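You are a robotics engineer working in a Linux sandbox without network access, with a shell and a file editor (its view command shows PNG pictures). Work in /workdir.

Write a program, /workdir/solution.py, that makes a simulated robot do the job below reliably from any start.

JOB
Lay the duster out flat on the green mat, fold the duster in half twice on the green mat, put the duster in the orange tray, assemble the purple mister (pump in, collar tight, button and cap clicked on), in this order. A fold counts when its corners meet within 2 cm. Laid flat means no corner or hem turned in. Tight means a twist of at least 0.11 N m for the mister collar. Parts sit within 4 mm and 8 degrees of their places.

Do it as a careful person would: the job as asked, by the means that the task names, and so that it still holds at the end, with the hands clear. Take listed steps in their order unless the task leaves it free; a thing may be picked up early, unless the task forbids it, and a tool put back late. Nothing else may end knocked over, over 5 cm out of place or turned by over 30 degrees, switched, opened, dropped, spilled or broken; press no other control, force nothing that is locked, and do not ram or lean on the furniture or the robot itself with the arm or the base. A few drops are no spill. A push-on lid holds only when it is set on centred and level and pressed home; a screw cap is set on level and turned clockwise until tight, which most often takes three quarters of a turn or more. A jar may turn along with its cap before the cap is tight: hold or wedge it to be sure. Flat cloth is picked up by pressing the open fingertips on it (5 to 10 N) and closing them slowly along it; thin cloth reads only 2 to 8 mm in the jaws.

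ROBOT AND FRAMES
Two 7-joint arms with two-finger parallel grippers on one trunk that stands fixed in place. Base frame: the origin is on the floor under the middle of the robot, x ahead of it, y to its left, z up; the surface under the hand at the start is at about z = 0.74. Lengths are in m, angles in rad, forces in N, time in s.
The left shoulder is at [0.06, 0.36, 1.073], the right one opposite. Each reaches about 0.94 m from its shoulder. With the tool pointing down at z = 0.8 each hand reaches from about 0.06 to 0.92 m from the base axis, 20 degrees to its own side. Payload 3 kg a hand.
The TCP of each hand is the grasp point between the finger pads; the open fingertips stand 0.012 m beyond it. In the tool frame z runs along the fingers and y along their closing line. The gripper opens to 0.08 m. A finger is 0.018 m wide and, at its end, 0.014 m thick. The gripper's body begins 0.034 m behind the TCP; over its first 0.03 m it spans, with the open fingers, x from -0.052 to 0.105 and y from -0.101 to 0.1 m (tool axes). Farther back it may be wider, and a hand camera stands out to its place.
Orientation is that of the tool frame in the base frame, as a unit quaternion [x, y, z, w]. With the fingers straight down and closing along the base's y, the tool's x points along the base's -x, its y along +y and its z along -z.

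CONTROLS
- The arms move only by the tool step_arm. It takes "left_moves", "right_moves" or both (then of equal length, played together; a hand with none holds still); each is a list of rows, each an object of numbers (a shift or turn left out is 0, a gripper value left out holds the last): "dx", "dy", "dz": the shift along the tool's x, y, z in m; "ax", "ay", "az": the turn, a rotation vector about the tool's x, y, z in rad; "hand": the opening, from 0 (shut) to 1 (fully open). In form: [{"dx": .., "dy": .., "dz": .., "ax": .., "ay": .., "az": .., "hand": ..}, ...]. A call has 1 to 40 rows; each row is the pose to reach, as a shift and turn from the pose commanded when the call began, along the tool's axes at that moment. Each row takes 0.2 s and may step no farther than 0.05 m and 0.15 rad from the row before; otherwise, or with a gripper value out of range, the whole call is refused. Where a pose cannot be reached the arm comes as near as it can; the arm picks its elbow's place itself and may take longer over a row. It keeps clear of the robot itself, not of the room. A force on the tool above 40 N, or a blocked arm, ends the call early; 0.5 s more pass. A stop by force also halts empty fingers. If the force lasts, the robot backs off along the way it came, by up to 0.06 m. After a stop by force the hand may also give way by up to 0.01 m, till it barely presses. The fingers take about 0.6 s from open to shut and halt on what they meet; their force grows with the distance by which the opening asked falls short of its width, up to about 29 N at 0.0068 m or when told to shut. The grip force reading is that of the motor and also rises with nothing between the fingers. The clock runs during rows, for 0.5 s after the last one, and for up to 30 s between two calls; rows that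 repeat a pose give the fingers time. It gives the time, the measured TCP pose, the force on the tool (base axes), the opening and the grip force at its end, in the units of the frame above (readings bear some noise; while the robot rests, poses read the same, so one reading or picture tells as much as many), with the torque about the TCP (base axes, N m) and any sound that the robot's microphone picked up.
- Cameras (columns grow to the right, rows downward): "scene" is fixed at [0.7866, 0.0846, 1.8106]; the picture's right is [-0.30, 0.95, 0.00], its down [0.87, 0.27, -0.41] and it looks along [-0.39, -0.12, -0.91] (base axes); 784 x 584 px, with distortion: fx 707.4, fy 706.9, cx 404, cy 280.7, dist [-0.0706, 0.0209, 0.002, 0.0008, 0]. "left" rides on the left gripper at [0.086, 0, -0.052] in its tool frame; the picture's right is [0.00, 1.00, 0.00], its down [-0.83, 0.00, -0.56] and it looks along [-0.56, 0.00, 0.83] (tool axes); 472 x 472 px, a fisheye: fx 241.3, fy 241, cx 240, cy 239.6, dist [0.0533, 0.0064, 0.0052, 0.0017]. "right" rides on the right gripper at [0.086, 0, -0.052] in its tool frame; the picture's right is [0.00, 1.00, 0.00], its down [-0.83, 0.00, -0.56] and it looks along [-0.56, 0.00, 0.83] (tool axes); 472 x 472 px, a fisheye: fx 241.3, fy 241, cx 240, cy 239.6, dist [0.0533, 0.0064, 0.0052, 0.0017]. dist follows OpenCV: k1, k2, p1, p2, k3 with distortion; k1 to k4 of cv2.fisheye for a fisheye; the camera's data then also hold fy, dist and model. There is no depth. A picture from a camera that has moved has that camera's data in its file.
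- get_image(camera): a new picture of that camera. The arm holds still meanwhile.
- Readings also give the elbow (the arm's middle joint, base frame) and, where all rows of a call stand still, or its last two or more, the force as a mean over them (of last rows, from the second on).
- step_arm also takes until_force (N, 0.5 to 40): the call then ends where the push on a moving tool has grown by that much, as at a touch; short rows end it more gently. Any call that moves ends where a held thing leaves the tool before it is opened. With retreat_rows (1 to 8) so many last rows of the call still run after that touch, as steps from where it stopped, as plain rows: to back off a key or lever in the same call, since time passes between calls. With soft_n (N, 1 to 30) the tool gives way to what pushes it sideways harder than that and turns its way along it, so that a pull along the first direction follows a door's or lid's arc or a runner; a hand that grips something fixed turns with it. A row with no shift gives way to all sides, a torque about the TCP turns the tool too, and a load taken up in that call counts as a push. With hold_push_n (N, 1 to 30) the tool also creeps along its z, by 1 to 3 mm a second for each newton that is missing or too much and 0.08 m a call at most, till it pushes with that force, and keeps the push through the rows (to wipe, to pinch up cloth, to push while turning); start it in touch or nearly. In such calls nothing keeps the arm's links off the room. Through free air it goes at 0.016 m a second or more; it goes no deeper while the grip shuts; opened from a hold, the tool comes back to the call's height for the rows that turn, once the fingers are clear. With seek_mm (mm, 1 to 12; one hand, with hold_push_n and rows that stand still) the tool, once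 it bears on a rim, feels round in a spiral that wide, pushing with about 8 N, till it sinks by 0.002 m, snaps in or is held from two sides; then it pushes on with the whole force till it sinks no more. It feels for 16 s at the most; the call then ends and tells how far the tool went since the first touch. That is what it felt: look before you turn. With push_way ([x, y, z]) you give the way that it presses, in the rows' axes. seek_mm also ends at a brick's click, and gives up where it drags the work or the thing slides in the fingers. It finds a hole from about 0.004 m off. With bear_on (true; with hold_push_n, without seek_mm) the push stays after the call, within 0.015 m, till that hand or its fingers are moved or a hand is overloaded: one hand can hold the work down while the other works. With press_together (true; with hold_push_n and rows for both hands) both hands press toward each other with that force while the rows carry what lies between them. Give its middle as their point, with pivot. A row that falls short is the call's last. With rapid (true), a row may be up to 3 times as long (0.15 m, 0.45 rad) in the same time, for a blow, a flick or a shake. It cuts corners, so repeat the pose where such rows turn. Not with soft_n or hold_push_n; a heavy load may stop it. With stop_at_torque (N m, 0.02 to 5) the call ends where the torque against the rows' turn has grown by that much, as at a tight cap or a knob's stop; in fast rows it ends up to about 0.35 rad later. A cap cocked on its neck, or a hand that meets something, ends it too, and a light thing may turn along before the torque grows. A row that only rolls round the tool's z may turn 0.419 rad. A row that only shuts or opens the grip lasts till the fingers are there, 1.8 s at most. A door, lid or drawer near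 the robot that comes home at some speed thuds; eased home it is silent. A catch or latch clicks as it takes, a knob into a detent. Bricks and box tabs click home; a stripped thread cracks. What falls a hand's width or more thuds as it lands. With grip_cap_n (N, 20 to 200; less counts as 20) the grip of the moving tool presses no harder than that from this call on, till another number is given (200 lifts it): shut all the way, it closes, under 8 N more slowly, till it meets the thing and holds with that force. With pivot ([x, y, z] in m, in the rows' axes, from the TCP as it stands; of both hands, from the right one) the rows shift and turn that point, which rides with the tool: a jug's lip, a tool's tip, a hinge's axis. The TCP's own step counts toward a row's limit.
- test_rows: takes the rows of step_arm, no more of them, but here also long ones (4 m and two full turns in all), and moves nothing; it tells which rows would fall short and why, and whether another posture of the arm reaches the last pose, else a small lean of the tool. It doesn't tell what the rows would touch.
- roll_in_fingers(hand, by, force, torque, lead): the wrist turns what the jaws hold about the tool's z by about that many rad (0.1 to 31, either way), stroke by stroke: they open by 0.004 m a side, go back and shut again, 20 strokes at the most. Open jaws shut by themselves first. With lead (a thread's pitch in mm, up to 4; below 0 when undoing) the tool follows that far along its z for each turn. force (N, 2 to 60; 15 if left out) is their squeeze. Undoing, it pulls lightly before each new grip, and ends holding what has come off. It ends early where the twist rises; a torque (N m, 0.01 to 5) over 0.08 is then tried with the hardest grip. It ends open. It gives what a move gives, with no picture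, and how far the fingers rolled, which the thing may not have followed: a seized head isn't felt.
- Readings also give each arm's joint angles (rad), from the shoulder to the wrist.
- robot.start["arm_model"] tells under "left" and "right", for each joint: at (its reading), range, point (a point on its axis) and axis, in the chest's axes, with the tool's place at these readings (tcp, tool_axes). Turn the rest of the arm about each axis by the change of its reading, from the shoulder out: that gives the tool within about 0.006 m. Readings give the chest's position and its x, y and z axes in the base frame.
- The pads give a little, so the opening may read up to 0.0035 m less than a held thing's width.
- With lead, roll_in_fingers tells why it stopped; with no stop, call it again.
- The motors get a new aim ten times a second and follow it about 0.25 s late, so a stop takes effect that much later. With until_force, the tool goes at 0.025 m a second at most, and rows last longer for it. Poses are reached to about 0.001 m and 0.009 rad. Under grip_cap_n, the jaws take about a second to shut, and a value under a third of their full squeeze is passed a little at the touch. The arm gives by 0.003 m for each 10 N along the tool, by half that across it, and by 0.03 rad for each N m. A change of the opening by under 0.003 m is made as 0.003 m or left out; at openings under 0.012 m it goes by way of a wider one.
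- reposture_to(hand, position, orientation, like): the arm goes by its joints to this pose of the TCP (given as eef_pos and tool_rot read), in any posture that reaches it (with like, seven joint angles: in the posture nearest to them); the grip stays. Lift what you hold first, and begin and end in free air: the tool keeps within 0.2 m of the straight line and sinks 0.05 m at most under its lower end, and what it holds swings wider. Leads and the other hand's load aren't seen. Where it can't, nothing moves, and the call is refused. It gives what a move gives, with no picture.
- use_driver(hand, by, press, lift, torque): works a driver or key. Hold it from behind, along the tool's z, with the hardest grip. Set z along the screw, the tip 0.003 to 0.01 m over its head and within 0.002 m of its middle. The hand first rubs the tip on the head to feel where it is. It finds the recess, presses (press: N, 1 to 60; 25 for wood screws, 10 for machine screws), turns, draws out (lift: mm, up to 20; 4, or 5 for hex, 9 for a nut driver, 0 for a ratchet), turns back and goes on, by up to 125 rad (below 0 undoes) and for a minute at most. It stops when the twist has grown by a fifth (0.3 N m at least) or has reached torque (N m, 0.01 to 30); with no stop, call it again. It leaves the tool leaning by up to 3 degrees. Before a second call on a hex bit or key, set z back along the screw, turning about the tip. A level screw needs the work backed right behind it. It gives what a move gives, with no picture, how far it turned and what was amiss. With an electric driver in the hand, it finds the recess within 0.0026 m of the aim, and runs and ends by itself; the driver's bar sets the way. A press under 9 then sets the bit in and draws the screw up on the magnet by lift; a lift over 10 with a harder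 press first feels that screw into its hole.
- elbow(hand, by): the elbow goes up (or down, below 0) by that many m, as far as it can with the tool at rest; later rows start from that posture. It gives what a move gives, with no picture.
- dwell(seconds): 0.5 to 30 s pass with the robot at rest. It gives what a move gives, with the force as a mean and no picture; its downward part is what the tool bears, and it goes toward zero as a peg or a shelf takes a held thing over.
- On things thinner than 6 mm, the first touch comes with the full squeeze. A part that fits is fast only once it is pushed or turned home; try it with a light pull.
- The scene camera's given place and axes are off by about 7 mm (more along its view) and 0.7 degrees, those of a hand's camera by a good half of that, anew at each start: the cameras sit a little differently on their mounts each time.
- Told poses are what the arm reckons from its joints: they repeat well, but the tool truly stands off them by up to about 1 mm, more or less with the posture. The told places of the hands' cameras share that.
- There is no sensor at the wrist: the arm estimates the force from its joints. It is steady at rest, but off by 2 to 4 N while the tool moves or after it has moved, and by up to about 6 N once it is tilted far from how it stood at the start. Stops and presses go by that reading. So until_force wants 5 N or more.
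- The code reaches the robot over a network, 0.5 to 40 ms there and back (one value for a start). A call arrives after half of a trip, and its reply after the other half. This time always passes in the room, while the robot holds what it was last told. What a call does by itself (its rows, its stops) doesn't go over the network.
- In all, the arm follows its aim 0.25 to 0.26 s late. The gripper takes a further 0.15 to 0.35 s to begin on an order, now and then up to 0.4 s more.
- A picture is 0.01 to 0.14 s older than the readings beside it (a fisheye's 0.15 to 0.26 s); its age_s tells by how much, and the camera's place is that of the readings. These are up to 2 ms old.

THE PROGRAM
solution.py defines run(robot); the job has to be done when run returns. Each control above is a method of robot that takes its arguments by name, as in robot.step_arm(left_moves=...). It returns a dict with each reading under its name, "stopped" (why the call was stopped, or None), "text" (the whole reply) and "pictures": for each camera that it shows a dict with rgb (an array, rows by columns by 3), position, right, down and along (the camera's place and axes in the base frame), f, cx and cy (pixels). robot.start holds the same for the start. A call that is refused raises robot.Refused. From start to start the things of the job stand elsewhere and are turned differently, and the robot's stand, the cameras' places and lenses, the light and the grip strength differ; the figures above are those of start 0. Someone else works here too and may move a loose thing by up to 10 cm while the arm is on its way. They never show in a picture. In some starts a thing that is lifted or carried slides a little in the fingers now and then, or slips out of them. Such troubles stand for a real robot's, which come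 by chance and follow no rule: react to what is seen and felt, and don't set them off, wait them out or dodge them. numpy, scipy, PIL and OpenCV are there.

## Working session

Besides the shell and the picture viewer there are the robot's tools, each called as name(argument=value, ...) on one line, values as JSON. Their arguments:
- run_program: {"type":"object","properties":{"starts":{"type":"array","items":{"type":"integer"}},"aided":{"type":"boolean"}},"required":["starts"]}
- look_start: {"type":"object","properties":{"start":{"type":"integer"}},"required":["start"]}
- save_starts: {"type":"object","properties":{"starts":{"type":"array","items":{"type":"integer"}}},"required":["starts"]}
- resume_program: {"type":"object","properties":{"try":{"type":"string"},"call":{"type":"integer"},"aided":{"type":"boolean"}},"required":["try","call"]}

Start 0 reads:
time: 0.0
left_eef_pos: [0.4067, 0.0569, 1.0859]
left_tool_rot: [-0.001, 1.0, 0.0, 0.0]
left_force: [0.0, 0.0, 0.0]
left_torque: [0.0, 0.0, 0.0]
left_gripper_width: 0.08
left_finger_force: 0.0
left_joint angles: [0.557, -0.276, 0.152, 2.33, 0.047, 1.086, 0.682]
left_elbow: [0.0471, 0.3531, 1.399]
right_eef_pos: [0.4152, -0.3122, 1.0718]
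right_tool_rot: [-0.002, 1.0, -0.001, 0.001]
right_force: [0.0, 0.0, 0.0]
right_torque: [0.0, 0.0, 0.0]
right_gripper_width: 0.08
right_finger_force: 0.1
right_joint angles: [0.049, -0.599, 0.08, 2.641, 0.047, 1.096, 0.089]
right_elbow: [-0.05, -0.3591, 1.38]
chest position: [-0.0001, -0.0001, 1.0728]
chest axes: [[1.0, 0.0004, 0.0], [-0.0004, 1.0, 0.0], [0.0, 0.0, 1.0]]
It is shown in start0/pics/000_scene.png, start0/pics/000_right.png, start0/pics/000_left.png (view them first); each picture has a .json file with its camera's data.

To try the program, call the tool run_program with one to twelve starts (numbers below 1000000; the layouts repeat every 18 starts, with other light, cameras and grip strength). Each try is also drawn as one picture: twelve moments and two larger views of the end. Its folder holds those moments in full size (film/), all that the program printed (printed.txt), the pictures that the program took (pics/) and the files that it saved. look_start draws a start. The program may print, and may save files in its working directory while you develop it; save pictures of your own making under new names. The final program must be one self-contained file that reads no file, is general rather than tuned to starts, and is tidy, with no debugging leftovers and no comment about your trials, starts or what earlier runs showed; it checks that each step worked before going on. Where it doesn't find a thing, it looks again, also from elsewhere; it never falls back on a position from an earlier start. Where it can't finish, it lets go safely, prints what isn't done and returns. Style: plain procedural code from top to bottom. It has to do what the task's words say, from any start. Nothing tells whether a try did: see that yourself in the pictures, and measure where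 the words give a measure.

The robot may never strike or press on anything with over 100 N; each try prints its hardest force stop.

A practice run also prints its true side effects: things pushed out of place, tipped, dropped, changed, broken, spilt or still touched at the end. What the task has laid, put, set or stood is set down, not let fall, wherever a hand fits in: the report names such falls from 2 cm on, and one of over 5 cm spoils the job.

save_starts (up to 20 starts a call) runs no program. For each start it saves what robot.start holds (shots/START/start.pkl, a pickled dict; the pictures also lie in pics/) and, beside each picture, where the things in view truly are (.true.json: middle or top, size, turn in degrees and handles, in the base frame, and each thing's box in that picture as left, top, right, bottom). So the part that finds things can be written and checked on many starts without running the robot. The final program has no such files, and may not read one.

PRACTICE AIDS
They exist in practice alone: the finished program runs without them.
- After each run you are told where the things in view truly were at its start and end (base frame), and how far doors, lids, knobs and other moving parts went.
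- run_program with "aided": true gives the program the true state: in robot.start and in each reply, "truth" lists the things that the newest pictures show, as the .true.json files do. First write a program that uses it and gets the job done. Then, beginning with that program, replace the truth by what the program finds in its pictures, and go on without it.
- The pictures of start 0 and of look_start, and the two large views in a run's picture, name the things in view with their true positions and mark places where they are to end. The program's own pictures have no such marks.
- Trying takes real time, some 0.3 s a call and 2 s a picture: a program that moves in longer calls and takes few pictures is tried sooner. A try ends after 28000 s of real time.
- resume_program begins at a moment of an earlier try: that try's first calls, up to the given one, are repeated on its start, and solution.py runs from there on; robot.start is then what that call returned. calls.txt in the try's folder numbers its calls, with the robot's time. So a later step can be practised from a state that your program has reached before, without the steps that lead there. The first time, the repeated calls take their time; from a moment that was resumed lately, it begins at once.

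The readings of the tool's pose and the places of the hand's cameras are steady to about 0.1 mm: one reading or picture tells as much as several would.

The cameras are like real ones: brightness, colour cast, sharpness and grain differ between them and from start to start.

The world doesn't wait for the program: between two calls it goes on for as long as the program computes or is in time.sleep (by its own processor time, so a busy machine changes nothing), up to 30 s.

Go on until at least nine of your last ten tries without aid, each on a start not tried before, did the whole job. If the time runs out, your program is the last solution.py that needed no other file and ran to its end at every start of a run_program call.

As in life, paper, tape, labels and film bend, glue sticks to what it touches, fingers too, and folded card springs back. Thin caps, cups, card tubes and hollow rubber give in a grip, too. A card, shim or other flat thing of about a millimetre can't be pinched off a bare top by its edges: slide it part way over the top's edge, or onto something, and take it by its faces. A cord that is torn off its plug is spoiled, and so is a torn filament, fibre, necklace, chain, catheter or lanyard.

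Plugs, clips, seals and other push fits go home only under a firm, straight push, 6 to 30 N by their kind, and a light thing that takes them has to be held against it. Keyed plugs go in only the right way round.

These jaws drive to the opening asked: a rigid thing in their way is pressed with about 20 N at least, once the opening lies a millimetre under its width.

```bash
cd /workdir; ls -laR . | head -100; nproc; free -g; python3 -V; pip list 2>/dev/null
```

```text
.:
total 16
drwxr-xr-x  4 agent agent 4096 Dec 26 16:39 .
drwxr-xr-x 22 root  root  4096 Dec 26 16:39 ..
drwxr-xr-x  2 agent agent 4096 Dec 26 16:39 pics
drwxr-xr-x  3 agent agent 4096 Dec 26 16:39 start0

./pics:
total 8
drwxr-xr-x 2 agent agent 4096 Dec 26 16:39 .
drwxr-xr-x 4 agent agent 4096 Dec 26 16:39 ..

./start0:
total 12
drwxr-xr-x 3 agent agent 4096 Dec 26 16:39 .
drwxr-xr-x 4 agent agent 4096 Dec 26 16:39 ..
drwxr-xr-x 2 agent agent 4096 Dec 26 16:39 pics

./start0/pics:
total 1188
drwxr-xr-x 2 agent agent   4096 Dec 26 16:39 .
drwxr-xr-x 3 agent agent   4096 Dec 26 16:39 ..
-rw-r--r-- 1 agent agent    269 Jan  1  1970 000_left.json
-rw-r--r-- 1 agent agent 276114 Jan  1  1970 000_left.png
-rw-r--r-- 1 agent agent    273 Jan  1  1970 000_right.json
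-rw-r--r-- 1 agent agent 329750 Jan  1  1970 000_right.png
-rw-r--r-- 1 agent agent    275 Jan  1  1970 000_scene.json
-rw-r--r-- 1 agent agent 584967 Jan  1  1970 000_scene.png
2
               total        used        free      shared  buff/cache   available
Mem:               3           0           3           0           0           3
Swap:              0           0           0
Python 3.13.15
```

View /workdir/start0/pics/000_scene.png

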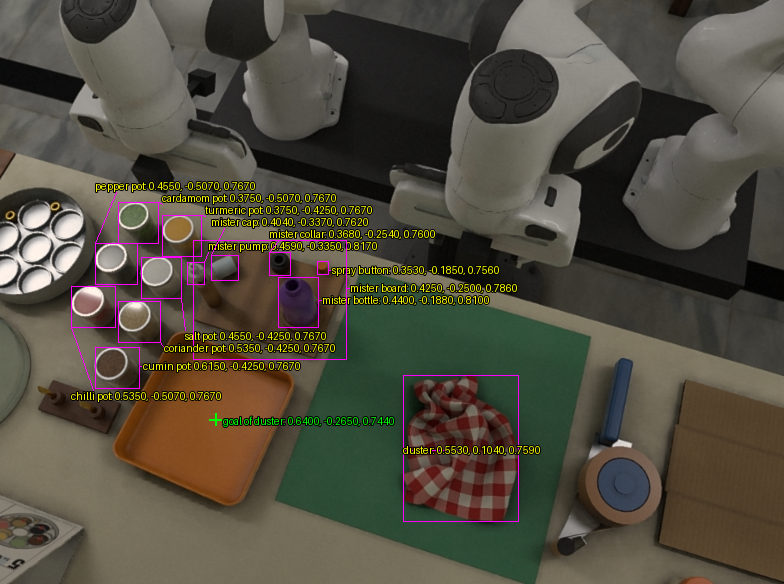

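View /workdir/start0/pics/000_right.png

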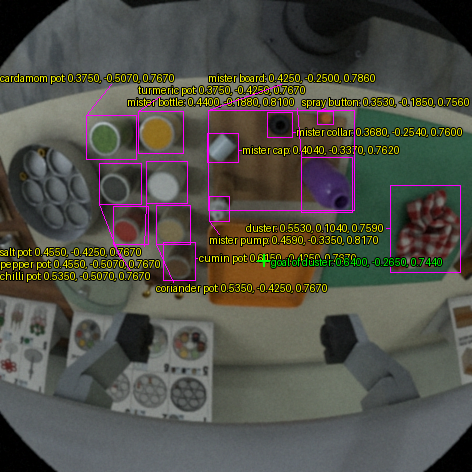

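View /workdir/start0/pics/000_left.png

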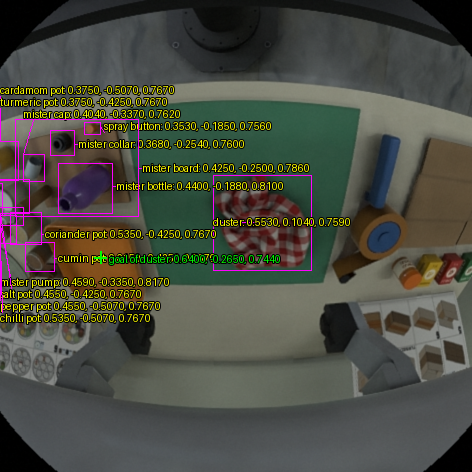

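save_starts(starts=[0,1,2,3,4,5,6,7,8,9,10,11,12,13,14,15,16,17])

```text
shots/0: start.pkl, pics/000_scene.true.json, pics/000_right.true.json, pics/000_left.true.json
shots/1: start.pkl, pics/000_scene.true.json, pics/000_right.true.json, pics/000_left.true.json
shots/2: start.pkl, pics/000_scene.true.json, pics/000_right.true.json, pics/000_left.true.json
shots/3: start.pkl, pics/000_scene.true.json, pics/000_right.true.json, pics/000_left.true.json
shots/4: start.pkl, pics/000_scene.true.json, pics/000_right.true.json, pics/000_left.true.json
shots/5: start.pkl, pics/000_scene.true.json, pics/000_right.true.json, pics/000_left.true.json
shots/6: start.pkl, pics/000_scene.true.json, pics/000_right.true.json, pics/000_left.true.json
shots/7: start.pkl, pics/000_scene.true.json, pics/000_right.true.json, pics/000_left.true.json
shots/8: start.pkl, pics/000_scene.true.json, pics/000_right.true.json, pics/000_left.true.json
shots/9: start.pkl, pics/000_scene.true.json, pics/000_right.true.json, pics/000_left.true.json
shots/10: start.pkl, pics/000_scene.true.json, pics/000_right.true.json, pics/000_left.true.json
shots/11: start.pkl, pics/000_scene.true.json, pics/000_right.true.json, pics/000_left.true.json
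shots/12: start.pkl, pics/000_scene.true.json, pics/000_right.true.json, pics/000_left.true.json
shots/13: start.pkl, pics/000_scene.true.json, pics/000_right.true.json, pics/000_left.true.json
shots/14: start.pkl, pics/000_scene.true.json, pics/000_right.true.json, pics/000_left.true.json
shots/15: start.pkl, pics/000_scene.true.json, pics/000_right.true.json, pics/000_left.true.json
shots/16: start.pkl, pics/000_scene.true.json, pics/000_right.true.json, pics/000_left.true.json
shots/17: start.pkl, pics/000_scene.true.json, pics/000_right.true.json, pics/000_left.true.json
```

```bash
cd /workdir; cat start0/pics/*.json; python3 -c "
import numpy, scipy, cv2, PIL; print(numpy.__version__, scipy.__version__, cv2.__version__, PIL.__version__)"; python3 -c "import matplotlib" ; python3 -c "import sklearn"; python3 -c "import torch"; python3 -c "import mujoco"; which gcc g++ cc; df -h /workdir
```

```text
{"position": [0.3195, 0.0573, 1.1377], "right": [-0.0009, 1.0, -0.0006], "down": [0.8264, 0.0011, 0.563], "along": [0.563, -0.0001, -0.8265], "f": 241.3, "cx": 240.0, "cy": 239.6, "fy": 241.0, "dist": [0.0533, 0.0064, 0.0052, 0.0017], "model": "fisheye", "age_s": 0.21}{"position": [0.3292, -0.3125, 1.1238], "right": [-0.0028, 1.0, -0.0025], "down": [0.8257, 0.0038, 0.5642], "along": [0.5642, -0.0005, -0.8257], "f": 241.3, "cx": 240.0, "cy": 239.6, "fy": 241.0, "dist": [0.0533, 0.0064, 0.0052, 0.0017], "model": "fisheye", "age_s": 0.221}{"position": [0.7866, 0.0846, 1.8106], "right": [-0.2977, 0.9546, 0.0], "down": [0.8718, 0.2719, -0.4074], "along": [-0.3889, -0.1213, -0.9132], "f": 707.4, "cx": 404.0, "cy": 280.7, "fy": 706.9, "dist": [-0.0706, 0.0209, 0.002, 0.0008, 0], "model": "radial", "age_s": 0.101}2.3.5 1.16.1 4.12.0 12.3.0
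Filesystem      Size  Used Avail Use% Mounted on
/dev/vda        252G  1.4G   80G   2% /Traceback (most recent call last):
  File "<string>", line 1, in <module>
    import matplotlib
ModuleNotFoundError: No module named 'matplotlib'
Traceback (most recent call last):
  File "<string>", line 1, in <module>
    import sklearn
ModuleNotFoundError: No module named 'sklearn'
Traceback (most recent call last):
  File "<string>", line 1, in <module>
    import torch
ModuleNotFoundError: No module named 'torch'
which: no gcc in (/usr/local/sbin:/usr/local/bin:/usr/sbin:/usr/bin:/sbin:/bin)
which: no g++ in (/usr/local/sbin:/usr/local/bin:/usr/sbin:/usr/bin:/sbin:/bin)
which: no cc in (/usr/local/sbin:/usr/local/bin:/usr/sbin:/usr/bin:/sbin:/bin)
```

```bash
cd /workdir; ls -la shots/0 shots/0/pics; cat shots/0/pics/000_scene.true.json; python3 -c "
import pickle,pprint
d=pickle.load(open('shots/0/start.pkl','rb'))
for k,v in d.items():
    if k=='pictures':
        for c,p in v.items(): print(c,{a:(b if a!='rgb' else b.shape) for a,b in p.items()})
    else: print(k,':',v)
"
```

```text
shots/0:
total 2664
drwxr-xr-x  3 agent agent    4096 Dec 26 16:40 .
drwxr-xr-x 20 agent agent    4096 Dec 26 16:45 ..
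drwxr-xr-x  2 agent agent    4096 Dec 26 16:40 pics
-rw-r--r--  1 agent agent 2715253 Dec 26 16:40 start.pkl

shots/0/pics:
total 1176
drwxr-xr-x 2 agent agent   4096 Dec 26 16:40 .
drwxr-xr-x 3 agent agent   4096 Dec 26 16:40 ..
-rw-r--r-- 1 agent agent    269 Jan  1  1970 000_left.json
-rw-r--r-- 1 agent agent 262138 Jan  1  1970 000_left.png
-rw-r--r-- 1 agent agent   2748 Jan  1  1970 000_left.true.json
-rw-r--r-- 1 agent agent    273 Jan  1  1970 000_right.json
-rw-r--r-- 1 agent agent 322088 Jan  1  1970 000_right.png
-rw-r--r-- 1 agent agent   2765 Jan  1  1970 000_right.true.json
-rw-r--r-- 1 agent agent    275 Jan  1  1970 000_scene.json
-rw-r--r-- 1 agent agent 583812 Jan  1  1970 000_scene.png
-rw-r--r-- 1 agent agent   2764 Jan  1  1970 000_scene.true.json
{"time_s": 0.0, "things": [{"name": "duster", "centre": [0.553, 0.104, 0.759], "corners": [[0.453, 0.104, 0.749], [0.495, 0.016, 0.754], [0.663, 0.053, 0.745], [0.648, 0.194, 0.752]], "top_z": 0.8, "own_corners": [[0.503, 0.028, 0.744], [0.453, 0.104, 0.749], [0.626, 0.138, 0.744], [0.663, 0.053, 0.745]], "lies_open": 0.32, "box": [403, 375, 518, 521]}, {"name": "green mat", "top": [0.525, 0.068, 0.743], "size": [0.39, 0.39], "yaw": 90.0}, {"name": "duster tray", "top": [0.64, -0.265, 0.744], "size": [0.196, 0.196], "yaw": -94.0}, {"name": "mister pump", "centre": [0.459, -0.335, 0.817], "size": [0.024, 0.024, 0.138], "yaw": -90.0, "tilt": 2, "foot_top_z": [0.748, 0.886], "box": [187, 262, 204, 284]}, {"name": "mister collar", "centre": [0.368, -0.254, 0.76], "size": [0.032, 0.032, 0.025], "yaw": -96.0, "tilt": 0, "foot_top_z": [0.748, 0.773], "box": [269, 252, 290, 275]}, {"name": "spray button", "centre": [0.353, -0.185, 0.756], "size": [0.016, 0.016, 0.017], "yaw": -23.0, "tilt": 0, "foot_top_z": [0.748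, 0.765], "box": [317, 261, 328, 274]}, {"name": "mister cap", "centre": [0.404, -0.337, 0.762], "size": [0.029, 0.029, 0.035], "yaw": -43.0, "tilt": 90, "foot_top_z": [0.748, 0.777], "box": [211, 255, 238, 280]}, {"name": "mister bottle", "centre": [0.44, -0.188, 0.81], "size": [0.052, 0.052, 0.125], "yaw": -90.0, "tilt": 0, "foot_top_z": [0.748, 0.873], "box": [278, 277, 318, 327]}, {"name": "turmeric pot", "centre": [0.375, -0.425, 0.767], "size": [0.05, 0.05, 0.054], "yaw": 90.0, "tilt": 0, "foot_top_z": [0.74, 0.794], "box": [162, 215, 201, 256]}, {"name": "salt pot", "centre": [0.455, -0.425, 0.767], "size": [0.05, 0.05, 0.054], "yaw": 90.0, "tilt": 0, "foot_top_z": [0.74, 0.794], "box": [141, 257, 181, 298]}, {"name": "mister board", "centre": [0.425, -0.25, 0.786], "size": [0.21, 0.15, 0.093], "yaw": -90.0, "tilt": 0, "foot_top_z": [0.74, 0.833], "box": [193, 240, 346, 359]}, {"name": "coriander pot", "centre": [0.535, -0.425, 0.767], "size": [0.05, 0.05, 0.054], "yaw": 90.0, "tilt": 0, "foot_top_z": [0.74, 0.794], "box": [118, 301, 160, 342]}, {"name": "cardamom pot", "centre": [0.375, -0.507, 0.767], "size": [0.05, 0.05, 0.054], "yaw": 90.0, "tilt": 0, "foot_top_z": [0.74, 0.794], "box": [118, 202, 158, 243]}, {"name": "pepper pot", "centre": [0.455, -0.507, 0.767], "size": [0.05, 0.05, 0.054], "yaw": 90.0, "tilt": 0, "foot_top_z": [0.74, 0.794], "box": [95, 243, 137, 284]}, {"name": "chilli pot", "centre": [0.535, -0.507, 0.767], "size": [0.05, 0.05, 0.054], "yaw": 90.0, "tilt": 0, "foot_top_z": [0.74, 0.794], "box": [71, 286, 115, 327]}, {"name": "cumin pot", "centre": [0.615, -0.425, 0.767], "size": [0.05, 0.05, 0.054], "yaw": 90.0, "tilt": 0, "foot_top_z": [0.74, 0.794], "box": [95, 347, 139, 388]}]}stopped : None
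text : time: 0.0
left_eef_pos: [0.4067, 0.0569, 1.0859]
left_tool_rot: [-0.001, 1.0, 0.0, 0.0]
left_force: [0.0, 0.0, 0.0]
left_torque: [0.0, 0.0, 0.0]
left_gripper_width: 0.08
left_finger_force: 0.0
left_joint angles: [0.557, -0.276, 0.152, 2.33, 0.047, 1.086, 0.682]
left_elbow: [0.0471, 0.3531, 1.399]
right_eef_pos: [0.4152, -0.3122, 1.0718]
right_tool_rot: [-0.002, 1.0, -0.001, 0.001]
right_force: [0.0, 0.0, 0.0]
right_torque: [0.0, 0.0, 0.0]
right_gripper_width: 0.08
right_finger_force: 0.1
right_joint angles: [0.049, -0.599, 0.08, 2.641, 0.047, 1.096, 0.089]
right_elbow: [-0.05, -0.3591, 1.38]
chest position: [-0.0001, -0.0001, 1.0728]
chest axes: [[1.0, 0.0004, 0.0], [-0.0004, 1.0, 0.0], [0.0, 0.0, 1.0]]
time : 0.0
left_eef_pos : [0.4067, 0.0569, 1.0859]
left_tool_rot : [-0.001, 1.0, 0.0, 0.0]
left_force : [0.0, 0.0, 0.0]
left_torque : [0.0, 0.0, 0.0]
left_gripper_width : 0.08
left_finger_force : 0.0
left_joint angles : [0.557, -0.276, 0.152, 2.33, 0.047, 1.086, 0.682]
left_elbow : [0.0471, 0.3531, 1.399]
right_eef_pos : [0.4152, -0.3122, 1.0718]
right_tool_rot : [-0.002, 1.0, -0.001, 0.001]
right_force : [0.0, 0.0, 0.0]
right_torque : [0.0, 0.0, 0.0]
right_gripper_width : 0.08
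right_finger_force : 0.1
right_joint angles : [0.049, -0.599, 0.08, 2.641, 0.047, 1.096, 0.089]
right_elbow : [-0.05, -0.3591, 1.38]
chest position : [-0.0001, -0.0001, 1.0728]
chest axes : [[1.0, 0.0004, 0.0], [-0.0004, 1.0, 0.0], [0.0, 0.0, 1.0]]
scene {'position': array([0.7866, 0.0846, 1.8106]), 'right': array([-0.2977,  0.9546,  0.    ]), 'down': array([ 0.8718,  0.2719, -0.4074]), 'along': array([-0.3889, -0.1213, -0.9132]), 'f': 707.4, 'cx': 404.0, 'cy': 280.7, 'fy': 706.9, 'dist': array([-0.0706,  0.0209,  0.002 ,  0.0008,  0.    ]), 'model': 'radial', 'age_s': 0.101, 'rgb': (584, 784, 3)}
right {'position': array([ 0.3292, -0.3125,  1.1238]), 'right': array([-0.0028,  1.    , -0.0025]), 'down': array([0.8257, 0.0038, 0.5642]), 'along': array([ 5.642e-01, -5.000e-04, -8.257e-01]), 'f': 241.3, 'cx': 240.0, 'cy': 239.6, 'fy': 241.0, 'dist': array([0.0533, 0.0064, 0.0052, 0.0017]), 'model': 'fisheye', 'age_s': 0.221, 'rgb': (472, 472, 3)}
left {'position': array([0.3195, 0.0573, 1.1377]), 'right': array([-9.e-04,  1.e+00, -6.e-04]), 'down': array([0.8264, 0.0011, 0.563 ]), 'along': array([ 5.630e-01, -1.000e-04, -8.265e-01]), 'f': 241.3, 'cx': 240.0, 'cy': 239.6, 'fy': 241.0, 'dist': array([0.0533, 0.0064, 0.0052, 0.0017]), 'model': 'fisheye', 'age_s': 0.21, 'rgb': (472, 472, 3)}
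arm_model : {'left': {'at': [0.55711, -0.27559, 0.15184, 2.32949, 0.0466, 1.0849, 0.6819], 'range': [[-2.86234, 2.86234], [-1.72788, 1.72788], [-2.86234, 2.86234], [0.10472, 3.03687], [-2.86234, 2.86234], [-0.57596, 3.12414], [-3.64774, 2.07694]], 'point': [[0.06, 0.36, 0.0], [0.06, 0.36, 0.0], [-0.013, 0.4055, 0.3041], [0.047, 0.3534, 0.3263], [0.3382, 0.1122, 0.2199], [0.3382, 0.1122, 0.2199], [0.4066, 0.0568, 0.1129]], 'axis': [[0.0, 0.0, -1.0], [0.5287, 0.8488, 0.0], [0.231, -0.1439, -0.9623], [0.6461, 0.7621, 0.0412], [-0.6868, 0.5571, 0.4668], [0.6299, 0.7767, -0.0001], [-0.0001, 0.0002, 1.0]], 'slides': [False, False, False, False, False, False, False], 'tcp': [0.4066, 0.0568, 0.0129], 'tool_axes': [[-1.0, -0.0005, -0.0001], [-0.0005, 1.0, -0.0002], [0.0001, -0.0002, -1.0]]}, 'right': {'at': [0.048, -0.5983, 0.07994, 2.64121, 0.048, 1.09642, 0.08971], 'range': [[-2.86234, 2.86234], [-1.72788, 1.72788], [-2.86234, 2.86234], [0.10472, 3.03687], [-2.86234, 2.86234], [-0.57596, 3.12414], [-3.64774, 2.07694]], 'point': [[0.06, -0.36, 0.0], [0.06, -0.36, 0.0], [-0.1178, -0.3686, 0.2611], [-0.0502, -0.3587, 0.3074], [0.3272, -0.3201, 0.2058], [0.3272, -0.3201, 0.2058], [0.415, -0.3122, 0.0989]], 'axis': [[0.0, 0.0, 1.0], [-0.0481, 0.9988, 0.0], [-0.5626, -0.0271, 0.8263], [-0.1137, 0.9925, -0.0449], [0.8865, 0.081, -0.4557], [-0.0921, 0.9957, -0.0023], [0.0015, -0.0021, -1.0]], 'slides': [False, False, False, False, False, False, False], 'tcp': [0.4151, -0.3124, -0.0011], 'tool_axes': [[-1.0, -0.0026, -0.0015], [-0.0026, 1.0, -0.0022], [0.0015, -0.0021, -1.0]]}}
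```

```bash
cd /workdir; mkdir -p v; python3 -c "
import cv2,numpy as np
for g in range(3):
    ims=[cv2.imread(f'shots/{i}/pics/000_scene.png') for i in range(g*6,g*6+6)]
    for i,im in enumerate(ims): cv2.putText(im,str(g*6+i),(10,30),0,1,(0,255,255),2)
    cv2.imwrite(f'v/m{g}.png',np.vstack([np.hstack(ims[:2]),np.hstack(ims[2:4]),np.hstack(ims[4:])]))
"
```

```text
(no output)
```

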